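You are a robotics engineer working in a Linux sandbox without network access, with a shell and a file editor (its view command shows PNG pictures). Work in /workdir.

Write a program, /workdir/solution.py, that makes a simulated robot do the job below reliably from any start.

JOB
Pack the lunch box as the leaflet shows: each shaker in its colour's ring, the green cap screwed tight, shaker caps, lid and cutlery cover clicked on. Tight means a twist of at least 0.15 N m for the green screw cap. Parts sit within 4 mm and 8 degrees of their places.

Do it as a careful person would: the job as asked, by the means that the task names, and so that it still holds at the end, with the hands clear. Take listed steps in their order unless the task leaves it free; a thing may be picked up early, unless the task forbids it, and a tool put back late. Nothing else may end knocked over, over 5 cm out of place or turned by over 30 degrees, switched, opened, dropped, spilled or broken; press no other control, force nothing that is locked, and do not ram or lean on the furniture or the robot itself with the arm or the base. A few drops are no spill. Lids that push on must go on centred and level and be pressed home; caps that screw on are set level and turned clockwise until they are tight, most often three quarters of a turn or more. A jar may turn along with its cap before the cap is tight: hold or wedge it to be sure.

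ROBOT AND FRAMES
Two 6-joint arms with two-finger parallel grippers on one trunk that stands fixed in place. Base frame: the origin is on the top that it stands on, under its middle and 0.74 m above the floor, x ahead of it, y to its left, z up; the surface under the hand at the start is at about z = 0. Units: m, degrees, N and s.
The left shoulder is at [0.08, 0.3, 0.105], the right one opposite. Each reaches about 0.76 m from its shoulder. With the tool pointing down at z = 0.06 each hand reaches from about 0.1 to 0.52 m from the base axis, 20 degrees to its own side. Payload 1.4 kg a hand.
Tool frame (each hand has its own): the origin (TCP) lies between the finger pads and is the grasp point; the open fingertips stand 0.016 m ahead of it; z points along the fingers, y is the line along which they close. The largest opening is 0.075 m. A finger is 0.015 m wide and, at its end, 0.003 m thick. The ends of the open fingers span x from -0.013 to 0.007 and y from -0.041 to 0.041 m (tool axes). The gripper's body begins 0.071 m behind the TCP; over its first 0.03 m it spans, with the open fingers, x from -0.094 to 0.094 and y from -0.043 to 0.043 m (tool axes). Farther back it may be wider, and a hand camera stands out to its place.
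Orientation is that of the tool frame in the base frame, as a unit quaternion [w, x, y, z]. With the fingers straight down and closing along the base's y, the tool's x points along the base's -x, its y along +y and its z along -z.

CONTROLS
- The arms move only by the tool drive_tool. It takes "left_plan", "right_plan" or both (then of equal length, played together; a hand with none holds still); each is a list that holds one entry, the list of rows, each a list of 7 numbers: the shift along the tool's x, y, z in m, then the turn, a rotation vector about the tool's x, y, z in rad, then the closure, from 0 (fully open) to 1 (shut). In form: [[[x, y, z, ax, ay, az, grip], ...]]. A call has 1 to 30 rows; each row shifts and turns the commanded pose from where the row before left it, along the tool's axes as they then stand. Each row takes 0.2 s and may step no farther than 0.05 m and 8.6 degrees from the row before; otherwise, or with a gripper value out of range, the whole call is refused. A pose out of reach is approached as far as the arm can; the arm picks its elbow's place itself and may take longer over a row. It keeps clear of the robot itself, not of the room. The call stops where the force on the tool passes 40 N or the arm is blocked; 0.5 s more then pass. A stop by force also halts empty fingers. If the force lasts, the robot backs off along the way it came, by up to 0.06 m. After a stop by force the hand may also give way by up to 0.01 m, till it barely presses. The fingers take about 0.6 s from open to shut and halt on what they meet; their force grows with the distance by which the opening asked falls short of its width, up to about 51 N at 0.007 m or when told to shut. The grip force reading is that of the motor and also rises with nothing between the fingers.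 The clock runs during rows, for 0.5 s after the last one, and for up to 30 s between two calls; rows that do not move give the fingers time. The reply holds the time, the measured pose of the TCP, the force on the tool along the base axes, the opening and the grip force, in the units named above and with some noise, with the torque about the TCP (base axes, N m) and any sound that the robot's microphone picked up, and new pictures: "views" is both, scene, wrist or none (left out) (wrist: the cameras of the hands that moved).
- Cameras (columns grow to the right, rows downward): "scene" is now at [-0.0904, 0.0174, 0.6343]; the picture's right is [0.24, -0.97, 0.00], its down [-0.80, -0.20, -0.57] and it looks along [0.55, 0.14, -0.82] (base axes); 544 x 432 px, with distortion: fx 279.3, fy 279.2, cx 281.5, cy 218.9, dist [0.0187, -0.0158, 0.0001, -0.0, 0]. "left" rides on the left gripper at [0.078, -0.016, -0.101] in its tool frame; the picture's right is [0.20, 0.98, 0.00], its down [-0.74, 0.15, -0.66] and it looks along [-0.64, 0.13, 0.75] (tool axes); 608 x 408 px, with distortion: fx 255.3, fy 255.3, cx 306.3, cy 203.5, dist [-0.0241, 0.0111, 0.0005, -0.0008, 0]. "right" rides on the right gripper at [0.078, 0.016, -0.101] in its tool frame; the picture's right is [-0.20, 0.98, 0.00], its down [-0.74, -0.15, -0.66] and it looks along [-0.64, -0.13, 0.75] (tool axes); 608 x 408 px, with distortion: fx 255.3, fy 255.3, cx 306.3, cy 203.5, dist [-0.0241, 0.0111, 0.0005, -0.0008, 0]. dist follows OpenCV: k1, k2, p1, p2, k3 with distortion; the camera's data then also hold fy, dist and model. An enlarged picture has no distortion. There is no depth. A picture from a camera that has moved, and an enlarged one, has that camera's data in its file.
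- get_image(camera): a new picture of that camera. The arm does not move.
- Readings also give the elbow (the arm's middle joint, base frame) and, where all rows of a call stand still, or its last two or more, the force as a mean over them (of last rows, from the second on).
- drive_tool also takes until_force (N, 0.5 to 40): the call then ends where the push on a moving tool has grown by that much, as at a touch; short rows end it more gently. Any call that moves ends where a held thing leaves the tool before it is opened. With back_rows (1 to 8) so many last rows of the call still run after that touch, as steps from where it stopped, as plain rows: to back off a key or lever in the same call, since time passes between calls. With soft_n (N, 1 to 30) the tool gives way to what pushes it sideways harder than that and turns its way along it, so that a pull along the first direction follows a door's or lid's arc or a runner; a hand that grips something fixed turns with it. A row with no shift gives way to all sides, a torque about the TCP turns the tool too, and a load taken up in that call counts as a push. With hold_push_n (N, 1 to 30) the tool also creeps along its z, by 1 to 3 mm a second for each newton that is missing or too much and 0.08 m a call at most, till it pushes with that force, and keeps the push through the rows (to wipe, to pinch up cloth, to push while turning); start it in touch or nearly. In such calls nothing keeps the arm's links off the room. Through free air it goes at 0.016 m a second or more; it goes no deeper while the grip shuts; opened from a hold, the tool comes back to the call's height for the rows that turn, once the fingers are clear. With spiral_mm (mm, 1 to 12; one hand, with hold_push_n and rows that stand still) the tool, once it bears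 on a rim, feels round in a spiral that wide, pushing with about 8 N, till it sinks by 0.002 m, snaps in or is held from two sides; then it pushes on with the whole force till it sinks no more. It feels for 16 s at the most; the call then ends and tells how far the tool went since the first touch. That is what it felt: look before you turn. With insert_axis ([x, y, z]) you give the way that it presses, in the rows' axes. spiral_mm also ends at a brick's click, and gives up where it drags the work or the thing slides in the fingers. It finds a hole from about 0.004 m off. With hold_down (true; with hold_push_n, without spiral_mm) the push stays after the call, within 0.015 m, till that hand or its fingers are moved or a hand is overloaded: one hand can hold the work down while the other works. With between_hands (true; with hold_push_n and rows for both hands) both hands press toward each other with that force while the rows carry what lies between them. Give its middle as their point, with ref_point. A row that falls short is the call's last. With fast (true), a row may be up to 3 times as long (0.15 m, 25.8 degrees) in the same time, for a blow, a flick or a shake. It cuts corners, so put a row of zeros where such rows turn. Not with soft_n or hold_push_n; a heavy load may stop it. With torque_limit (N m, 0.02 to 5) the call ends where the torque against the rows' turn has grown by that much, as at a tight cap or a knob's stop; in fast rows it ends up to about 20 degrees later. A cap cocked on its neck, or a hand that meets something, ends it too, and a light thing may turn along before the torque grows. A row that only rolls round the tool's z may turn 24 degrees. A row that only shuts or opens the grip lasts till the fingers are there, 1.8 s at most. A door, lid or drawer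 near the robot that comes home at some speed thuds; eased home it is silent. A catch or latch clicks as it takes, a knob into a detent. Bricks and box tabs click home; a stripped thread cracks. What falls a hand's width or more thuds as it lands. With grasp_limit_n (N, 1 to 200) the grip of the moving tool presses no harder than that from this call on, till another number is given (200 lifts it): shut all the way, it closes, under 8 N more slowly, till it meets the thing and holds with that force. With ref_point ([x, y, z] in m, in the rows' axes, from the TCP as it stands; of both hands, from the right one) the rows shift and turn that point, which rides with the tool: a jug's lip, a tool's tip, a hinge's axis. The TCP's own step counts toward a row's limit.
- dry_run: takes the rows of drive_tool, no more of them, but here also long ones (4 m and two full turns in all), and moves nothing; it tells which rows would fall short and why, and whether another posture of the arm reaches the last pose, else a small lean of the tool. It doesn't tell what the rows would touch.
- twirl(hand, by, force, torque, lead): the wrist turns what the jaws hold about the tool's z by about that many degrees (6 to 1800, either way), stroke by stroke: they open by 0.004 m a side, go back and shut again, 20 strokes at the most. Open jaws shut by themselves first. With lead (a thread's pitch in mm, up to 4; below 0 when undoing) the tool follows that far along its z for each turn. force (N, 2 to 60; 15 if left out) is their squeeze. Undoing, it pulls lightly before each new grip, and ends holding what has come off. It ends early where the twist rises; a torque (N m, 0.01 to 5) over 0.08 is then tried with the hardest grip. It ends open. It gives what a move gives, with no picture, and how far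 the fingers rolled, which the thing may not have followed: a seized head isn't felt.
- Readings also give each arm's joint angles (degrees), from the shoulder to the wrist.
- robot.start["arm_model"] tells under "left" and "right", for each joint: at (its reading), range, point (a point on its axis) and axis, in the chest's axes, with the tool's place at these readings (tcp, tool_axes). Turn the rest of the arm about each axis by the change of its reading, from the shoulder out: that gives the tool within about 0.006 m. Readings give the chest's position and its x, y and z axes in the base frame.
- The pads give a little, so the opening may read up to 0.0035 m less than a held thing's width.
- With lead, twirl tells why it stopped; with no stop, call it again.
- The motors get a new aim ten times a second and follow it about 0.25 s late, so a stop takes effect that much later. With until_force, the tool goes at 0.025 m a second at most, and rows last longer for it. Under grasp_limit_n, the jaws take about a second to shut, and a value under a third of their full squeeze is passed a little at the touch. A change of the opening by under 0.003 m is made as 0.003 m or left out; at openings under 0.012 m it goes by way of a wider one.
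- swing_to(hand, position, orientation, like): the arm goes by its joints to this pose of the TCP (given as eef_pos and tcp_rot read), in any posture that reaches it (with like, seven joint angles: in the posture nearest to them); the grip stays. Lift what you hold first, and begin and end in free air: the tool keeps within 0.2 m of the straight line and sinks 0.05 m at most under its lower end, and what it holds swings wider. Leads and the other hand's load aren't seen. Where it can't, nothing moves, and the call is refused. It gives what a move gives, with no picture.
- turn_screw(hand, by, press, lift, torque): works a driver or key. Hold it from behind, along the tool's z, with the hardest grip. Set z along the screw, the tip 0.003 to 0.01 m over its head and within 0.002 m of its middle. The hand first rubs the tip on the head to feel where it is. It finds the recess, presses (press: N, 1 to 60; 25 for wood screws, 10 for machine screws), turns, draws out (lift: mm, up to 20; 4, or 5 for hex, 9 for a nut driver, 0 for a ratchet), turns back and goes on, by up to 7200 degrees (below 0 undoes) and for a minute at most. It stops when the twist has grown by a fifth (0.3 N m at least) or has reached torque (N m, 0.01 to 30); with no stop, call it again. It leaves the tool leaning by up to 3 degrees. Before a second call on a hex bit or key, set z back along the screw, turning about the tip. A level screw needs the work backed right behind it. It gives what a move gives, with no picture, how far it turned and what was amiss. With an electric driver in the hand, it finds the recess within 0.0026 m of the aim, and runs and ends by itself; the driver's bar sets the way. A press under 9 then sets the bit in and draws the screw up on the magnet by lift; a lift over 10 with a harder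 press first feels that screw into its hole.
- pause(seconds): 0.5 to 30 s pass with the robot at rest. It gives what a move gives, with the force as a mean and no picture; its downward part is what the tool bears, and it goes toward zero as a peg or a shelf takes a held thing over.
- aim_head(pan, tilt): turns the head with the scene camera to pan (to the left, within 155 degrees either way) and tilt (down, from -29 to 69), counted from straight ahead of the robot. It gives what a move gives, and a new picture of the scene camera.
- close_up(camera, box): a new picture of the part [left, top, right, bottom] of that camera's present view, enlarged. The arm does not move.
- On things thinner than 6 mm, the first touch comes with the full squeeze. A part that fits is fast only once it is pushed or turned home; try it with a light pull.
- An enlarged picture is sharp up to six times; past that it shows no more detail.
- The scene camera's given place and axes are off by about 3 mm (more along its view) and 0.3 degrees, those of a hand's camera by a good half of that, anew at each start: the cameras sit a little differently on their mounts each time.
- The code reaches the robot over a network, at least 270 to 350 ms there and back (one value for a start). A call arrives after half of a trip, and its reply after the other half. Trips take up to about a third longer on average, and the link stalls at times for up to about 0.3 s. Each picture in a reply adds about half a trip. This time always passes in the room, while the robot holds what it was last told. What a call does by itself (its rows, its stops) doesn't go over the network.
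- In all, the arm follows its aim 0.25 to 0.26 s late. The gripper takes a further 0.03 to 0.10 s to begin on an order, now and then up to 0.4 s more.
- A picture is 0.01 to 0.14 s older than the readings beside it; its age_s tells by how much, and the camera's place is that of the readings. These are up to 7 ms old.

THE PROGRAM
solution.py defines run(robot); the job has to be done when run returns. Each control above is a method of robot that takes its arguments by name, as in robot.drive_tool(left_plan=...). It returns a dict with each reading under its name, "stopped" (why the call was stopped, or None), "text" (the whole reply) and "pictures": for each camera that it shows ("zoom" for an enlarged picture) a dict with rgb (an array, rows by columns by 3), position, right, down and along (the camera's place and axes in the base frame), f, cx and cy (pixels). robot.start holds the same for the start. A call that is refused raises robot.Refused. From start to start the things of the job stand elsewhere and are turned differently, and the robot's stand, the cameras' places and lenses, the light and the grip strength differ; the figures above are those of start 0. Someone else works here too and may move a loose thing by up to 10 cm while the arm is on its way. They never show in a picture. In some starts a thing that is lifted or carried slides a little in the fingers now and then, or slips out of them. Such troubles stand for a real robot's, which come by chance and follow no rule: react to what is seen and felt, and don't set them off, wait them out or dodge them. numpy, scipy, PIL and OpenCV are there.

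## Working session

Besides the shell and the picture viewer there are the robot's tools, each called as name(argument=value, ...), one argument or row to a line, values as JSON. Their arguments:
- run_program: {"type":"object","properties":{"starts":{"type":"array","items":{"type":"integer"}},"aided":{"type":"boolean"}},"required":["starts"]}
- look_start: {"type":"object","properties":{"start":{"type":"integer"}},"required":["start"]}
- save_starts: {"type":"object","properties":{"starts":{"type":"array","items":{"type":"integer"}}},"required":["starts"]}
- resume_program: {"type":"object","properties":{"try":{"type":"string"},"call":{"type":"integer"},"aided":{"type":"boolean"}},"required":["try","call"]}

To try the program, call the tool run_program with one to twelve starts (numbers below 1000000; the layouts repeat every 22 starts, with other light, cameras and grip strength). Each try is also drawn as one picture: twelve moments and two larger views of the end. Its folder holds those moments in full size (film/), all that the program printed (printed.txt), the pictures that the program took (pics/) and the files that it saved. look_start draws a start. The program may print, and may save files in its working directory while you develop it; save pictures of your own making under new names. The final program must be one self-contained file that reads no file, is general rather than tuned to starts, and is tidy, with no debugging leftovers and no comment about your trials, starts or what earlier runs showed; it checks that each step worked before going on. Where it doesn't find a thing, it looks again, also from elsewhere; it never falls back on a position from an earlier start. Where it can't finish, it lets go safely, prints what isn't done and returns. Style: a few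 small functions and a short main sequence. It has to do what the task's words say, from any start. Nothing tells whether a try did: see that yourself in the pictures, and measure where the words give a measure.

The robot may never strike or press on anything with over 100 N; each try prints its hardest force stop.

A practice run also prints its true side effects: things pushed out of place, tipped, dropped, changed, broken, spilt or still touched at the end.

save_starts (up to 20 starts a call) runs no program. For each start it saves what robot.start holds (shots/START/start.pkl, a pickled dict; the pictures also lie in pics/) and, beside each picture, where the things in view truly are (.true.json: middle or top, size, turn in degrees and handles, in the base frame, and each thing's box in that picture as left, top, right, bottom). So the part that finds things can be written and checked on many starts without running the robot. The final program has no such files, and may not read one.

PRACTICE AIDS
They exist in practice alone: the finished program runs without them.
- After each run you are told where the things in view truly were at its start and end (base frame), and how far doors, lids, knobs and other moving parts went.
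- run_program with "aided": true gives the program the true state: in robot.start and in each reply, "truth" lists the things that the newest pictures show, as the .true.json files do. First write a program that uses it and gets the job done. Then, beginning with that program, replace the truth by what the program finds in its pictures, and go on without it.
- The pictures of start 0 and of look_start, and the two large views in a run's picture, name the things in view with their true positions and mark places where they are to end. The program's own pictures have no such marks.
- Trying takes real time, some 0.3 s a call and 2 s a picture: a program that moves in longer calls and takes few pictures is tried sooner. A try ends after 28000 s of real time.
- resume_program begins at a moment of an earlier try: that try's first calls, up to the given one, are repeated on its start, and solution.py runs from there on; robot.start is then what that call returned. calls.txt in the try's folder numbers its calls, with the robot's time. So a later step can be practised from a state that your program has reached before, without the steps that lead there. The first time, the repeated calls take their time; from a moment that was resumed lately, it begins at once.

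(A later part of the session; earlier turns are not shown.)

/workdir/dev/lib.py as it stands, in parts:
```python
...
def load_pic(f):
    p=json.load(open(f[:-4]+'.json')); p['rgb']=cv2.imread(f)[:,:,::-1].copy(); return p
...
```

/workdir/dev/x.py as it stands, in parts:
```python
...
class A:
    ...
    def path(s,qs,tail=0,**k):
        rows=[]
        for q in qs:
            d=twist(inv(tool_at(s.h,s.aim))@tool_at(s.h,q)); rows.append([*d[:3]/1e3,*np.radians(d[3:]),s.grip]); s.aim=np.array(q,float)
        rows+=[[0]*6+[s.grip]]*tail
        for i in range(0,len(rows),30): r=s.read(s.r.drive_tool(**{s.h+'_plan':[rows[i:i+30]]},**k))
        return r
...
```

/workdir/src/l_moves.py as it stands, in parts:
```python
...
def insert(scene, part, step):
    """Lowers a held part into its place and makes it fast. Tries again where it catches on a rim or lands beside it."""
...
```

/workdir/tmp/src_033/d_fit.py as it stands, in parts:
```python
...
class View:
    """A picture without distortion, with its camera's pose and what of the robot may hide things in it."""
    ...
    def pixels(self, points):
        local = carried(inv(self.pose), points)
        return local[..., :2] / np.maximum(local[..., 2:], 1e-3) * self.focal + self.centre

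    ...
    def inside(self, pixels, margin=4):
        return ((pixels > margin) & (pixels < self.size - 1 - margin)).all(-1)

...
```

```bash
cd /workdir; cat dev/sh.sh; cat dev/ed.py; cat dev/wrapper.py; cat dev/harness.py; ls runs | tail -30
```

```text
L () 
{ 
    awk "/--- $2/{c++} c>=1" runs/$1/log.txt | sed 's/  */ /g' | grep -v "blur\| at \[" | head -${3:-40} | cut -c1-160
}
def sub(f,a,b,n=1):
    s=open('/workdir/src/'+f).read(); assert s.count(a)>=1,(f,a); open('/workdir/src/'+f,'w').write(s.replace(a,b) if n==0 else s.replace(a,b,n))
def between(f,a,b,new):
    s=open('/workdir/src/'+f).read(); i=s.index(a); j=s.index(b,i) if b else len(s); open('/workdir/src/'+f,'w').write(s[:i]+new+s[j:])
import sys; sys.path.insert(0,'/workdir/dev')
from harness import *
@main
def run(R):
    scene=R.scene=Scene(R)
    get_ready(scene); save(scene,'calibrated')
    R.aim_head(pan=heading(scene['box'].pose[:,3]-HEAD)*.6,tilt=55)
    log('survey',survey_errors(R,scene))
    work(scene); finish(scene)
"""Development wrapper: logs calls, saves fit overlays, pickles the scene at checkpoints."""
import sys,traceback,types
sys.path.insert(0,'/workdir/dev')
import lib
from lib import *
G=lib.__dict__
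LOG=open('log.txt','w',buffering=1)
def log(*a): print(*a,file=LOG)
KNOWN={'time','chest position','chest axes','head pan, tilt',''}
class Rec:
    def __init__(s,robot): s.r=robot; s.Refused=robot.Refused; s.start=robot.start; s.n=0; s.truth={}; s.log=[]; s.t=0; s.kept=[]; s.lags=[]; s.see(robot.start)
    scene=None; cap=1400
    def keep(s,view,part,fit,guess=None):
        v=copy(view); v.__dict__={k:x for k,x in v.__dict__.items() if k not in('smooth','tint','screens')}; v._likeness={}
        s.kept.append(dict(n=s.n,view=v,name=part.name,guess=fit.guess if guess is None else guess,hold=part.hold[1:],pose=fit.pose,tool=part.carrier.pose,hand=part.carrier.hand,parts={n:p.pose for n,p in s.scene.parts.items() if p.known},truth=dict(s.fresh)))
    def mark(s,scene,step):
        log('  TRUE',inbox(s,scene[step.part])); save(scene,step.part)
    def see(s,r):
        seen={}
        for t in r.get('truth') or []: seen.setdefault(t['name'],[]).append(t)
        s.truth.update(seen); s.fresh=seen
    def __getattr__(s,n):
        if n.startswith('__'): raise AttributeError(n)
        def f(**k):
            s.n+=1
            if s.n>s.cap: raise KeyboardInterrupt('cap')
            r=getattr(s.r,n)(**k); s.see(r); s.last=r; s.t=r.get('time',s.t)
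            s.log.append((s.n,n,{a:b for a,b in k.items()},{a:b for a,b in r.items() if a not in('pictures',)}))
            if n=='drive_tool' and s.scene:
                for a in s.scene.arms:
                    if a.hand+'_plan' in k: s.lags.append((s.n,a.hand,a.joints.copy(),joints_for(a.hand,reading(r,a.hand)),a.aim.copy(),a.goal.copy(),a.sense.copy(),0,a.push,len(k[a.hand+'_plan'][0])))
            if r.get('stopped'): log('#%d STOP'%s.n,r['stopped'])
            t=r.get('text','')
            for l in t.split('\n'):
                if l.split(':')[0] not in KNOWN and not l.startswith(('stops so far','stopped in','left_','right_','left joints','right joints')) and n in('drive_tool','swing_to'): log('#%d'%s.n,l[:200])
            return r
        return f
TRUE={'box':'lunch box','lid':'lunch box lid','cover':'cutlery cover','frittata':'frittata square','tomato':'orange tomato','pot':'dressing pot','green cap':'green screw cap','white cap':'white shaker cap','black cap':'black shaker cap','spoon':'travel spoon','fork':'travel fork'}
def true_of(R,part):
    n=part.name.rstrip(' 123'); T=[truth_pose(t) for t in R.truth.get(TRUE.get(n,n),[])]
    return min(T,key=lambda t:norm(t[:3,3]-part.pose[:3,3])) if T and part.known else None
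def err(R,part,at=None):
    t=true_of(R,part); at=part.pose if at is None else at
    if t is None: return None
    return np.r_[at[:3,3]-t[:3,3],wrapped(heading(at[:,0])-heading(t[:,0]),part.kind.period) if part.kind.period else 0].round(1)
def save(scene,name):
    ix={id(a):a.hand for a in scene.arms}; ix.update({id(p):p.name for p in scene.parts.values()})
    d=dict(n=scene.robot.n,origin=getattr(scene,'origin',os.getcwd()),arms=[{k:v for k,v in a.__dict__.items() if k not in('robot','frame')} for a in scene.arms],
      parts={n:dict({k:v for k,v in p.__dict__.items() if k not in('kind','carrier','hold')},carrier=ix.get(id(p.carrier))) for n,p in scene.parts.items()},
      scene={k:v for k,v in scene.__dict__.items() if k not in('robot','arms','parts')})
    pickle.dump(d,open('ck_%s.pkl'%name.replace(' ','_'),'wb')); log('== checkpoint',name,'call',scene.robot.n,'t',scene.robot.t,'cpu %.0f'%time.process_time())
def load(R,f):
    d=pickle.load(open(f,'rb')); scene=Scene.__new__(Scene); scene.robot=R; scene.arms=[]; scene.__dict__.update(d.get('scene',{})); scene.origin=d.get('origin',os.path.dirname(f))
    for a in d['arms']:
        arm=Arm.__new__(Arm); arm.__dict__.update(push=0,refused=[],heard=''); arm.__dict__.update(a); arm.robot=R; scene.arms.append(arm)
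        if 'frame' not in a: arm.frame=View(R.r.get_image(camera=arm.hand)['pictures'][arm.hand] if hasattr(R,'r') else load_pic('/workdir/start0/pics/000_%s.png'%arm.hand))
        else: arm.frame=a['frame']
    scene.parts={n:Part(n,G['THINGS'][n]) for n in d['parts']}
    ix={a.hand:a for a in scene.arms}; ix.update(scene.parts)
    for n,p in d['parts'].items(): scene.parts[n].__dict__.update(p,carrier=ix.get(p['carrier']))
    if R is not None: R.n=d['n']; R.scene=scene
    return scene
def main(fn):
    def run(robot):
        R=Rec(robot); G['print']=G['note']=log
        try: fn(R)
        except BaseException: traceback.print_exc(file=LOG); print(traceback.format_exc()[-600:])
        pickle.dump(R.log,open('log.pkl','wb')); pickle.dump(R.lags,open('lags.pkl','wb')); pickle.dump([dict(k,view=k['view'].__dict__) for k in R.kept],open('kept.pkl','wb')); import resource; print('calls',R.n,'t',R.t,'cpu %.0f'%time.process_time(),'MB',resource.getrusage(0).ru_maxrss//1000)
    return run
# ---- overlays of every fit made through refit
_refit=G['refit']; os.makedirs('fits',exist_ok=True)
def refit(scene,part,view,*a,**k):
    f=_refit(scene,part,view,*a,**k)
    if scene.robot is not None and getattr(f,'outlines',None):
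        im=cv2.resize(view.rgb,None,fx=2,fy=2,interpolation=cv2.INTER_CUBIC); o=f.outlines[0]; P=view.pixels(carried(f.pose,o.points))*2+.5
        for p,c in zip(P,o.coloured): cv2.circle(im,(int(p[0]*16),int(p[1]*16)),14,(255,0,255) if c else (255,255,0),-1,cv2.LINE_AA,4)
        lo=np.maximum(P.min(0)-60,0).astype(int); hi=(P.max(0)+60).astype(int)
        refit.n+=1; cv2.imwrite('fits/%03d_%d_%s.jpg'%(scene.robot.n,refit.n%10,part.name.replace(' ','_')),im[lo[1]:hi[1],lo[0]:hi[0],::-1])
    return f
refit.n=0; G['refit']=refit
def inbox(R,part,base='lunch box'):
    n=part.name.rstrip(' 123'); T=R.truth.get(TRUE.get(n,n),[]); b=R.truth.get(base)
    if not T or not b or not part.known: return None
    t=min(T,key=lambda t:norm(truth_pose(t)[:3,3]-part.pose[:3,3]))
    return '%s tilt %s top %.0f%s'%(twist(inv(truth_pose(b[0]))@truth_pose(t))[[0,1,2,5]].round(1),t['tilt'],1000*t['foot_top_z'][1],'' if t['name'] in R.fresh and base in R.fresh else ' stale')
def survey_errors(R,scene):
    E={n:err(R,p) if p.known else 'MISSING' for n,p in scene.parts.items() if p.kind.holds}
    G_=[e for e in E.values() if isinstance(e,np.ndarray)]
    if not G_: return [n for n,e in E.items() if isinstance(e,str)]
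    m=np.median(G_,0)*(1,1,0,0)
    return m[:2],{n:e if isinstance(e,str) else (e-m).round() for n,e in E.items() if isinstance(e,str) or e is not None and abs(e-m).max()>4}
031_start105
031_start106
031_start66
031_start82
031_start94
031_start95
031_start96
031_start97
032_start124
033_start110
033_start111
033_start112
033_start113
033_start114
033_start115
033_start120
033_start121
033_start123
033_start129
034_start112
035_start138
035_start139
035_start140
035_start141
035_start144
035_start146
035_start147
035_start148
035_start149
035_start150
```

```bash
cd /workdir; grep -n "" runs/035_start149/log.txt | sed -n '/--- frittata 1/,$p' | cut -c1-200 | head -90; cat tmp/f1.py; cat tmp/f2.py
```

```text
54:--- frittata 1 # 150
55:plan frittata 1 15.0 ('left', 35.0) None 5.4 4.1
56:  blur frittata 1 0.72
57:  wide frittata 1 0.58 0.94 [ 1.9  1.2 10.3  0.3  0.2  0.3]
58:  locate frittata 1 0.94 143 [ 1.9  1.2 10.3  0.3  0.2  0.3]
59:
60:Trouble: the left hand cannot get there with the frittata 1
61:--- frittata 1 # 154
62:plan frittata 1 18.3 ('right', 35.0) [140.  40.   0.] 6.2 4.1
63:  blur frittata 1 0.69
64:  wide frittata 1 0.26 0.86 [ -2.   -1.6 -10.5  -0.6   0.6  -0.7]
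65:  locate frittata 1 0.86 134 [ -2.   -1.6 -10.5  -0.6   0.6  -0.7]
66:  locate frittata 1 0.99 445 [-0.8  0.3  0.4  1.  -0.9  0.4]
67:    settle 0 0.6 [2.1 1.1 1.9]
68:  clasp 0.7 41.8 4.3
69:  grasp frittata 1 [ 2.   0.6  2.3 -0.1 -0.  -0.3] opening 41.8 43 4.3
70:  in hand frittata 1 0.92 318 [-2.1 -0.3  3.8 -0.5 -0.7  0.5]
71:    settle 0 3.0 [-1.7 -0.9 -0. ]
72:plan frittata 1 4.1 ('left', 0.0) None 0.0 4.1
73:  blur frittata 1 0.57
74:  locate frittata 1 0.9 122 [-3.5  2.1  2.6  1.4  0.5  0.5]
75:  locate frittata 1 1.0 445 [ 0.  -0.3  1.3 -0.6  1.   0.3]
76:    settle 0 0.8 [ 1.5 -0.1  0.8]
77:  clasp 0.7 41.7 6.2
78:  grasp frittata 1 [ 1.4  0.2  1.7 -0.2  0.2 -0.2] opening 41.7 43 6.2
79:  blur box 1.05
80:  in hand frittata 1 1.0 287 [-0.5  0.4  0.7  0.8 -0.2  0.7]
81:  locate box 0.94 353 [-0.7  0.5 -0.1 -0.   0.  -0. ]
82:    settle 0 1.9 [-0.5 -0.6 -0.6]
83:  down [ 0.4 -0.6  0.6 -0.1  0.4  0. ] [ 0.4 -0.6  0.6]
84:  astray 0.91 1.0 [ 0.5 -1.9 -0.2] [-0.   0.4  0.1 -0.  -0.2  0.1]
85:  blur frittata 1 0.59
86:  locate box 0.81 419 [ 0.1 -0.   0.1  0.  -0.1  0.1]
87:  verify frittata 1 0.91 81 [-0.4 -1.7  0.7  0.5  0.2  0.9] [-0.4 -1.7]
88:  TRUE [ -81.3  -37.2    4.  -179. ] tilt 0 top 34
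89:== checkpoint frittata 1 call 217 t 513.7 cpu 28
90:--- frittata 2 # 217
91:plan frittata 2 4.0 ('left', 0.0) None 0.1 3.9
92:  blur frittata 2 0.57
93:  locate frittata 2 0.85 125 [ 0.4  0.2  5.5 -0.1  4.3 -1. ]
94:  locate frittata 2 0.93 445 [-2.5  0.7  2.6 -0.5  8.  -0.9]
95:  locate frittata 2 0.92 445 [ 0.1  0.1  0.  -0.1  0.1 -0. ]
96:    settle 0 1.1 [ 0.3 -0.6 -0.3]
97:  clasp 0.7 45.0 6.0
98:  grasp frittata 2 [ 0.5 -0.7  0.9  0.1  0.3 -0.1] opening 45.0 43 6.0
99:  blur box 1.13
100:#234 STOP stopped in row 12 (left hand): the held thing left the tool; the commanded pose is now the measured one
101:
102:Trouble: the left arm was stopped: stopped in row 12 (left hand): the held thing left the tool; the commanded pose is now the measured one
103:--- frittata 2 # 235
104:draw 37.42833901936579 [ 20. -21. 137.  40.  87.  78.] [ 287. -159.   80.] [-93. -58.]
105:  blur frittata 2 0.64
106:  locate frittata 2 0.95 11 [-1.2 -1.2 -0.3  0.7 -0.3  0. ]
107:#337 right hand out of reach, approached as far as the arm can: row 19 (row 19: the arm would meet the robot's body; short by 0.004 m and 0.0 degrees)
108:
109:Trouble: the right arm was stopped: out of reach
110:--- frittata 2 # 338
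111:draw 38.86119859278418 [ 32. -15. 128.  41.  92.  -1.] [ 286. -161.   79.] [-109.   16.]
112:  blur frittata 2 0.7
113:  wide frittata 2 0.0 0.0 [ 0. -0. -0. -0. -0.  0.]
114:  search frittata 2 0.0 0 [91.7  2.6 -0.3 -0.7  0.4 17.4]
115:  lost frittata 2 0.0 0
116:
117:Trouble: the frittata 2 is not where it was
118:--- frittata 2 # 341
119:draw 40.01190395325758 [ 21.   0. 115.  39.  92.  -1.] [ 370. -184.   80.] [-103.  -38.]
120:  blur frittata 2 0.75
121:  wide frittata 2 0.0 0.0 [-0.  0. -0. -0.  0. -0.]
122:  search frittata 2 0.0 0 [ 2.4  6.   0.  -0.   0.   9.5]
123:  lost frittata 2 0.0 0
124:
125:Trouble: the frittata 2 is not where it was
126:--- frittata 2 # 434
127:draw 27.733711992276522 [ -7.  -2. 118.  39.  92.  -1.] [ 377. -343.   80.] [-107.  -23.]
128:  blur frittata 2 0.72
129:  wide frittata 2 0.0 0.62 [-2.7  1.7 -5.6  0.3  1.7  3.4]
130:  locate frittata 2 0.62 27 [-2.7  1.7 -5.6  0.3  1.7  3.4]
131:#534 right hand out of reach, approached as far as the arm can: row 19 (row 19: the arm would meet the robot's body; short by 0.006 m and 0.0 degrees)
132:
133:Trouble: the right arm was stopped: out of reach
134:--- frittata 2 # 535
135:draw 33.82397997729479 [ -7. -11. 130.  25.  92.  -1.] [ 374. -342.   73.] [-107.  -24.]
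136:  blur frittata 2 0.76
137:  wide frittata 2 0.0 0.0 [-0.  0.  0.  0. -0. -0.]
138:  search frittata 2 0.0 0 [-75.8 -15.5   3.4  -0.6  -1.6  10.8]
139:  locate frittata 2 0.88 47 [-80.  -11.4   6.6  -3.6  -4.7  13.3]
140:draw 7.371461435189324 [-27. -27. 140.  43.  86.  77.] [ 297. -359.   83.] [-99. -48.]
141:  blur frittata 2 0.52
142:  locate frittata 2 0.79 42 [ 0.7 -1.4 -3.   1.3 -1.1 -1.4]
143:  blur frittata 2 0.55
import sys; sys.path.insert(0,'dev')
from replay import *
from harness import load
R,sc0=start('runs/033_start112'); sc=load(None,'runs/033_start112/ck_salt_shaker.pkl'); sc.robot=R
for a in sc.arms: a.robot=R
R.k=147; p=sc['pot']; p.put(shift(200,50,0)); p.lose(0)
_s=G['search']
def search(views,kind,*a):
    f=_s(views,kind,*a); print(len(views),kind is POT,[(round(m,2),*twist(at)[[0,1,5]].round()) for m,at in f[:5]]); search.views=views; return f
G['search']=search
t=time.time(); survey(sc,[p],[PARKED,TUCKED]); print(time.time()-t,p.known,p.pose)
vs=[v for v in search.views if v.inside(v.pixels(p.pose[:3,3]),20)]
ims=[draw(v,[p.body],3,60) for v in vs[:3]]
for k in range(10):
    v=sc.arms[0].look()
    f=_s([v],POT.on_side,0,v.eye[:2],400); print([(round(m,2),*twist(at)[[0,1,5]].round()) for m,at in f[:3]])
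for k in range(10):
    v=sc.arms[1].look()
    f=_s([v],POT.on_side,0,v.eye[:2],400); print([(round(m,2),*twist(at)[[0,1,5]].round()) for m,at in f[:3]])
    if f and f[0][0]>.5: ims.append(draw(v,[(POT.solids,f[0][1]@POT.toppled)],3,60))
cv2.imwrite('tmp/o.png',np.hstack([cv2.resize(i,(300,int(300*i.shape[0]/i.shape[1])))[:260] if i.shape[0]/i.shape[1]>.87 else cv2.resize(i,(300,260)) for i in ims[:5]])[:,:,::-1])
import sys; sys.path.insert(0,'dev'); sys.path.insert(0,'tmp')
import dry; from dry import *
from harness import load
sc=load(None,'runs/033_start112/ck_salt_shaker.pkl'); sc.robot=Fake(0)
for a in sc.arms: a.robot=sc.robot
for name in('pot','salt shaker'):
  p=sc[name]
  for xy in((308,-87),(420,-150),(200,-120),(540,-120),(250,620)):
    row=[]
    for yaw in range(0,360,45):
        p.put(pose((*xy,0),(0,0,yaw))@p.kind.toppled)
        r=rated(sc,p,p.pose,holds(sc,p))
        s='%.0f%s%d'%(r[0][0],r[0][1].arm.hand[0],r[0][1].tilt) if r else '-'
        if not r or r[0][0]>40:
            try: h,spot=turn_round(sc,p); s+='>%s%d'%(h.arm.hand[0],h.tilt)
            except Trouble: s+='!!'
        row.append(s)
    print(name,xy,' '.join(row))
print({n:tuple(p.pose[:2,3].round().astype(int).tolist()) for n,p in sc.parts.items() if p.carrier is None})
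```

```bash
cd /workdir; for f in runs/02[5-9]*/log.txt runs/03*/log.txt; do awk -v f=$f '/^---/{s=$2" "$3} /^draw/{printf "%s %s %.1f\n", f, s, $2}' $f; done | sed 's#runs/##; s#/log.txt##' | grep -v 035_start149 | tr '\n' ';'; echo; grep -h "locate" runs/03[135]*/log.txt | awk '{for(i=1;i<=NF;i++) if($i ~ /^\[/){print $(i-1), $(i-2), $2; break}}' | sort -n | head -20 | tr '\n' ';'; cat dev/pic.py; ls runs/035_start149/pics | sed -n 1,400p | tr '\n' ' ' | cut -c1-3000 | tail -c 1500
```

```text
025_start15 cover # 10.9;025_start19 cover # 6.4;025_start79 tomato 2 18.8;025_start79 tomato 2 16.8;025_start79 tomato 2 17.6;025_start79 tomato 2 16.2;027_start101 cover # 5.8;027_start101 cover # 5.8;027_start40 cover # 4.4;031_start106 cover # 2.5;031_start66 cover # 3.5;031_start66 cover # 5.2;031_start82 cover # 4.5;031_start94 cover # 9.4;033_start110 cover # 3.5;033_start110 cover # 15.9;033_start123 cover # 5.8;033_start123 cover # 17.3;035_start146 cover # -2.0;035_start147 cover # -1.6;035_start148 cover # -2.8;035_start150 cover # -4.8;
11 0.95 frittata;27 0.62 frittata;42 0.79 frittata;47 0.88 frittata;48 1.0 tomato;49 0.95 tomato;49 0.99 tomato;49 1.0 tomato;49 1.0 tomato;50 1.0 tomato;50 1.0 tomato;51 1.0 tomato;52 1.0 tomato;52 1.0 tomato;53 0.98 tomato;53 1.0 tomato;53 1.0 tomato;53 1.0 tomato;53 1.0 tomato;53 1.0 tomato;"""pic.py RUN call...: the pictures taken at (or first after) these calls, side by side in tmp/a.png."""
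import sys,pickle,glob,os; sys.path.insert(0,'/workdir/dev')
from mont import mont
run='/workdir/runs/'+sys.argv[1]; L=pickle.load(open(run+'/log.pkl','rb'))
P=[c for c in L if c[1] in('get_image','close_up','aim_head')]
F=sorted(glob.glob(run+'/pics/*.png'),key=lambda f:int(os.path.basename(f).split('_')[0]))[-len(P):]
K=[[i for i,c in enumerate(P) if c[0]>=int(n)][0] for n in sys.argv[2:]]
mont([F[k] for k in K],'/workdir/tmp/a.png',min(len(K),3),0.85,[P[k][0] for k in K])
63_zoom.json 163_zoom.png 181_left.json 181_left.png 185_left.json 185_left.png 193_right.json 193_right.png 196_zoom.json 196_zoom.png 207_zoom.json 207_zoom.png 225_left.json 225_left.png 227_zoom.json 227_zoom.png 239_left.json 239_left.png 240_zoom.json 240_zoom.png 249_left.json 249_left.png 254_left.json 254_left.png 257_left.json 257_left.png 259_zoom.json 259_zoom.png 263_zoom.json 263_zoom.png 282_scene.json 282_scene.png 283_zoom.json 283_zoom.png 284_zoom.json 284_zoom.png 285_scene.json 285_scene.png 286_zoom.json 286_zoom.png 287_zoom.json 287_zoom.png 288_scene.json 288_scene.png 289_zoom.json 289_zoom.png 290_zoom.json 290_zoom.png 291_scene.json 291_scene.png 292_zoom.json 292_zoom.png 293_zoom.json 293_zoom.png 294_scene.json 294_scene.png 295_zoom.json 295_zoom.png 296_zoom.json 296_zoom.png 297_scene.json 297_scene.png 298_zoom.json 298_zoom.png 299_zoom.json 299_zoom.png 304_scene.json 304_scene.png 305_zoom.json 305_zoom.png 306_zoom.json 306_zoom.png 307_scene.json 307_scene.png 308_zoom.json 308_zoom.png 309_zoom.json 309_zoom.png 310_scene.json 310_scene.png 311_zoom.json 311_zoom.png 312_zoom.json 312_zoom.png 313_scene.json 313_scene.png 314_zoom.json 314_zoom.png 315_zoom.json 315_zoom.png 316_scene.json 316_scene.png 317_zoom.json 317_zoom.png 318_zoom.json 318_zoom.png 319_scene.json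 319_scene.png 320_zoom.json 320_zoom.png 321_zoom.json 321_zoom.png 324_left.json 324_left.png 326_left.json 326_left.png 328_left.json 328_left.png 330_left.json 33
```

```bash
cd /workdir; cat dev/replay.py; cat dev/lib.py | head -60; cat > tmp/g1.py <<'E'
import sys; sys.path.insert(0,'dev')
from lib import *
import glob
ims=[]
for f in sorted(glob.glob('runs/035_start149/pics/*.png')):
    n=int(os.path.basename(f)[:3]) if os.path.basename(f)[3]=='_' else 9999
    if 282<=n<=345:
        v=View(load_pic(f)); P=np.array([403,248,21.]); px=v.pixels(P)
        if v.inside(px,30) and norm(v.eye-P)<900:
            s=int(45*v.focal[0]/norm(v.eye-P)); x,y=px.astype(int)
            im=cv2.copyMakeBorder(v.rgb,s,s,s,s,0)[y:y+2*s,x:x+2*s]
            ims.append(cv2.putText(cv2.resize(im,(240,240),interpolation=cv2.INTER_CUBIC),str(n),(3,15),0,.5,(255,0,0)))
ims=ims[:12]+[np.zeros((240,240,3),np.uint8)]*(12-len(ims[:12]))
cv2.imwrite('tmp/a.png',np.vstack([np.hstack(ims[i:i+4]) for i in(0,4,8)])[:,:,::-1])
E
python3 tmp/g1.py
```

```text
"""Replays survey and calibration from the saved pictures of a run."""
import sys; sys.path.insert(0,'/workdir/dev')
from lib import *
import lib
G=lib.__dict__
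TRUE={'box':'lunch box','lid':'lunch box lid','cover':'cutlery cover','frittata':'frittata square','tomato':'orange tomato','pot':'dressing pot','green cap':'green screw cap','white cap':'white shaker cap','black cap':'black shaker cap','spoon':'travel spoon','fork':'travel fork'}
class Replay:
    Refused=KeyError; n=0
    def __init__(s,run):
        s.run=run; s.L=pickle.load(open(run+'/log.pkl','rb')); s.start=dict(s.L[0][3],pictures={h:load_pic(f'{run}/pics/000_{h}.png') for h in('left','right')})
        s.files=sorted(glob.glob(run+'/pics/*.png'),key=lambda f:int(os.path.basename(f).split('_')[0]))[3:]
        s.calls=[c for c in s.L if c[1] in('get_image','close_up','aim_head')]; s.k=0
        s.truth={}
        for n,name,k,r in s.calls[:42][::-1]:
            seen={}
            for t in r.get('truth') or []: seen.setdefault(t['name'],[]).append(t)
            for name,T in seen.items():
                if len(T)>=len(s.truth.get(name,[])): s.truth[name]=T
    def pop(s,**k):
        f=s.files[s.k]; s.reply=s.calls[s.k][3]; s.n=s.calls[s.k][0]; s.k+=1
        return dict(s.reply,pictures={f[:-4].split('_')[-1]:load_pic(f)})
    get_image=close_up=aim_head=pop
def start(run):
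    R=Replay(run); scene=Scene(R)
    for a in scene.arms:
        a.mount=a.stated_mount=pickle.load(open(run+'/ck_calibrated.pkl','rb'))['arms'][scene.arms.index(a)]['stated_mount']; a.opening=75
    return R,scene
def _stow(scene,arm,posture=TUCKED): arm.joints=arm.goal=posture
G.update(stow=_stow,travel=lambda *a,**k:0,viewpoints=lambda s,a,l,c:[0]*c)
def errors(R,scene):
    out={}
    for n,p in scene.parts.items():
        T=R.truth.get(TRUE.get(n.rstrip(' 123'),n),[])
        if p.kind.holds and T:
            out[n]=min(((p.pose-truth_pose(t))[:3,3] for t in T),key=norm) if p.known else None
    return out
import glob,os
os.environ.setdefault('OMP_NUM_THREADS','1'); os.environ.setdefault('OPENBLAS_NUM_THREADS','1')
for _f in sorted(glob.glob('/workdir/src/*.py')): exec(compile(open(_f).read(),_f,'exec'))
note=print
import pickle,time,json
from mont import mont,plot
np.set_printoptions(precision=2,suppress=True,linewidth=170)
def draw(view,items,s=2,crop=None):
    im=cv2.resize(view.rgb,None,fx=s,fy=s,interpolation=cv2.INTER_CUBIC); allp=[]
    for k,(solids,at) in enumerate(items):
        o=Outline(view,solids,at,[it for j,it in enumerate(items) if j!=k],most=900)
        for p,c in zip(view.pixels(carried(at,o.points)),o.coloured):
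            cv2.circle(im,(int((p[0]*s+(s-1)/2)*16),int((p[1]*s+(s-1)/2)*16)),14,(255,0,255) if c else (255,255,0),-1,cv2.LINE_AA,4); allp.append(p*s)
    if crop and allp:
        lo=np.maximum(np.min(allp,0)-crop,0).astype(int); hi=(np.max(allp,0)+crop).astype(int); im=im[lo[1]:hi[1],lo[0]:hi[0]]
    return im
def truth_pose(t): return pose(np.r_[1000*np.array(t['centre'][:2]),1000*t['foot_top_z'][0]],(0,0,t['yaw']))
def reading(r,h):
    q=r[h+'_tcp_rot']; return pose(1000*np.array(r[h+'_eef_pos']),Rotation.from_quat([q[1],q[2],q[3],q[0]]).as_rotvec(degrees=True))
def load_pic(f):
    p=json.load(open(f[:-4]+'.json')); p['rgb']=cv2.imread(f)[:,:,::-1].copy(); return p
def ortho(views,z=10,x=(-150,750),y=(-650,1000),s=2):
    X,Y=np.meshgrid(np.arange(x[1],x[0],-s),np.arange(y[1],y[0],-s),indexing='ij'); P=np.stack([X,Y,np.full(X.shape,z)],-1)
    out=np.zeros(X.shape+(3,),np.uint8); best=np.zeros(X.shape)
    for v in views:
        uv=v.pixels(P); w=np.minimum(uv,v.size-uv).min(-1); im=cv2.remap(v.rgb,*np.float32(uv).transpose(2,0,1),cv2.INTER_LINEAR)
        m=w>best; out[m]=im[m]; best[m]=w[m]
    return out
```

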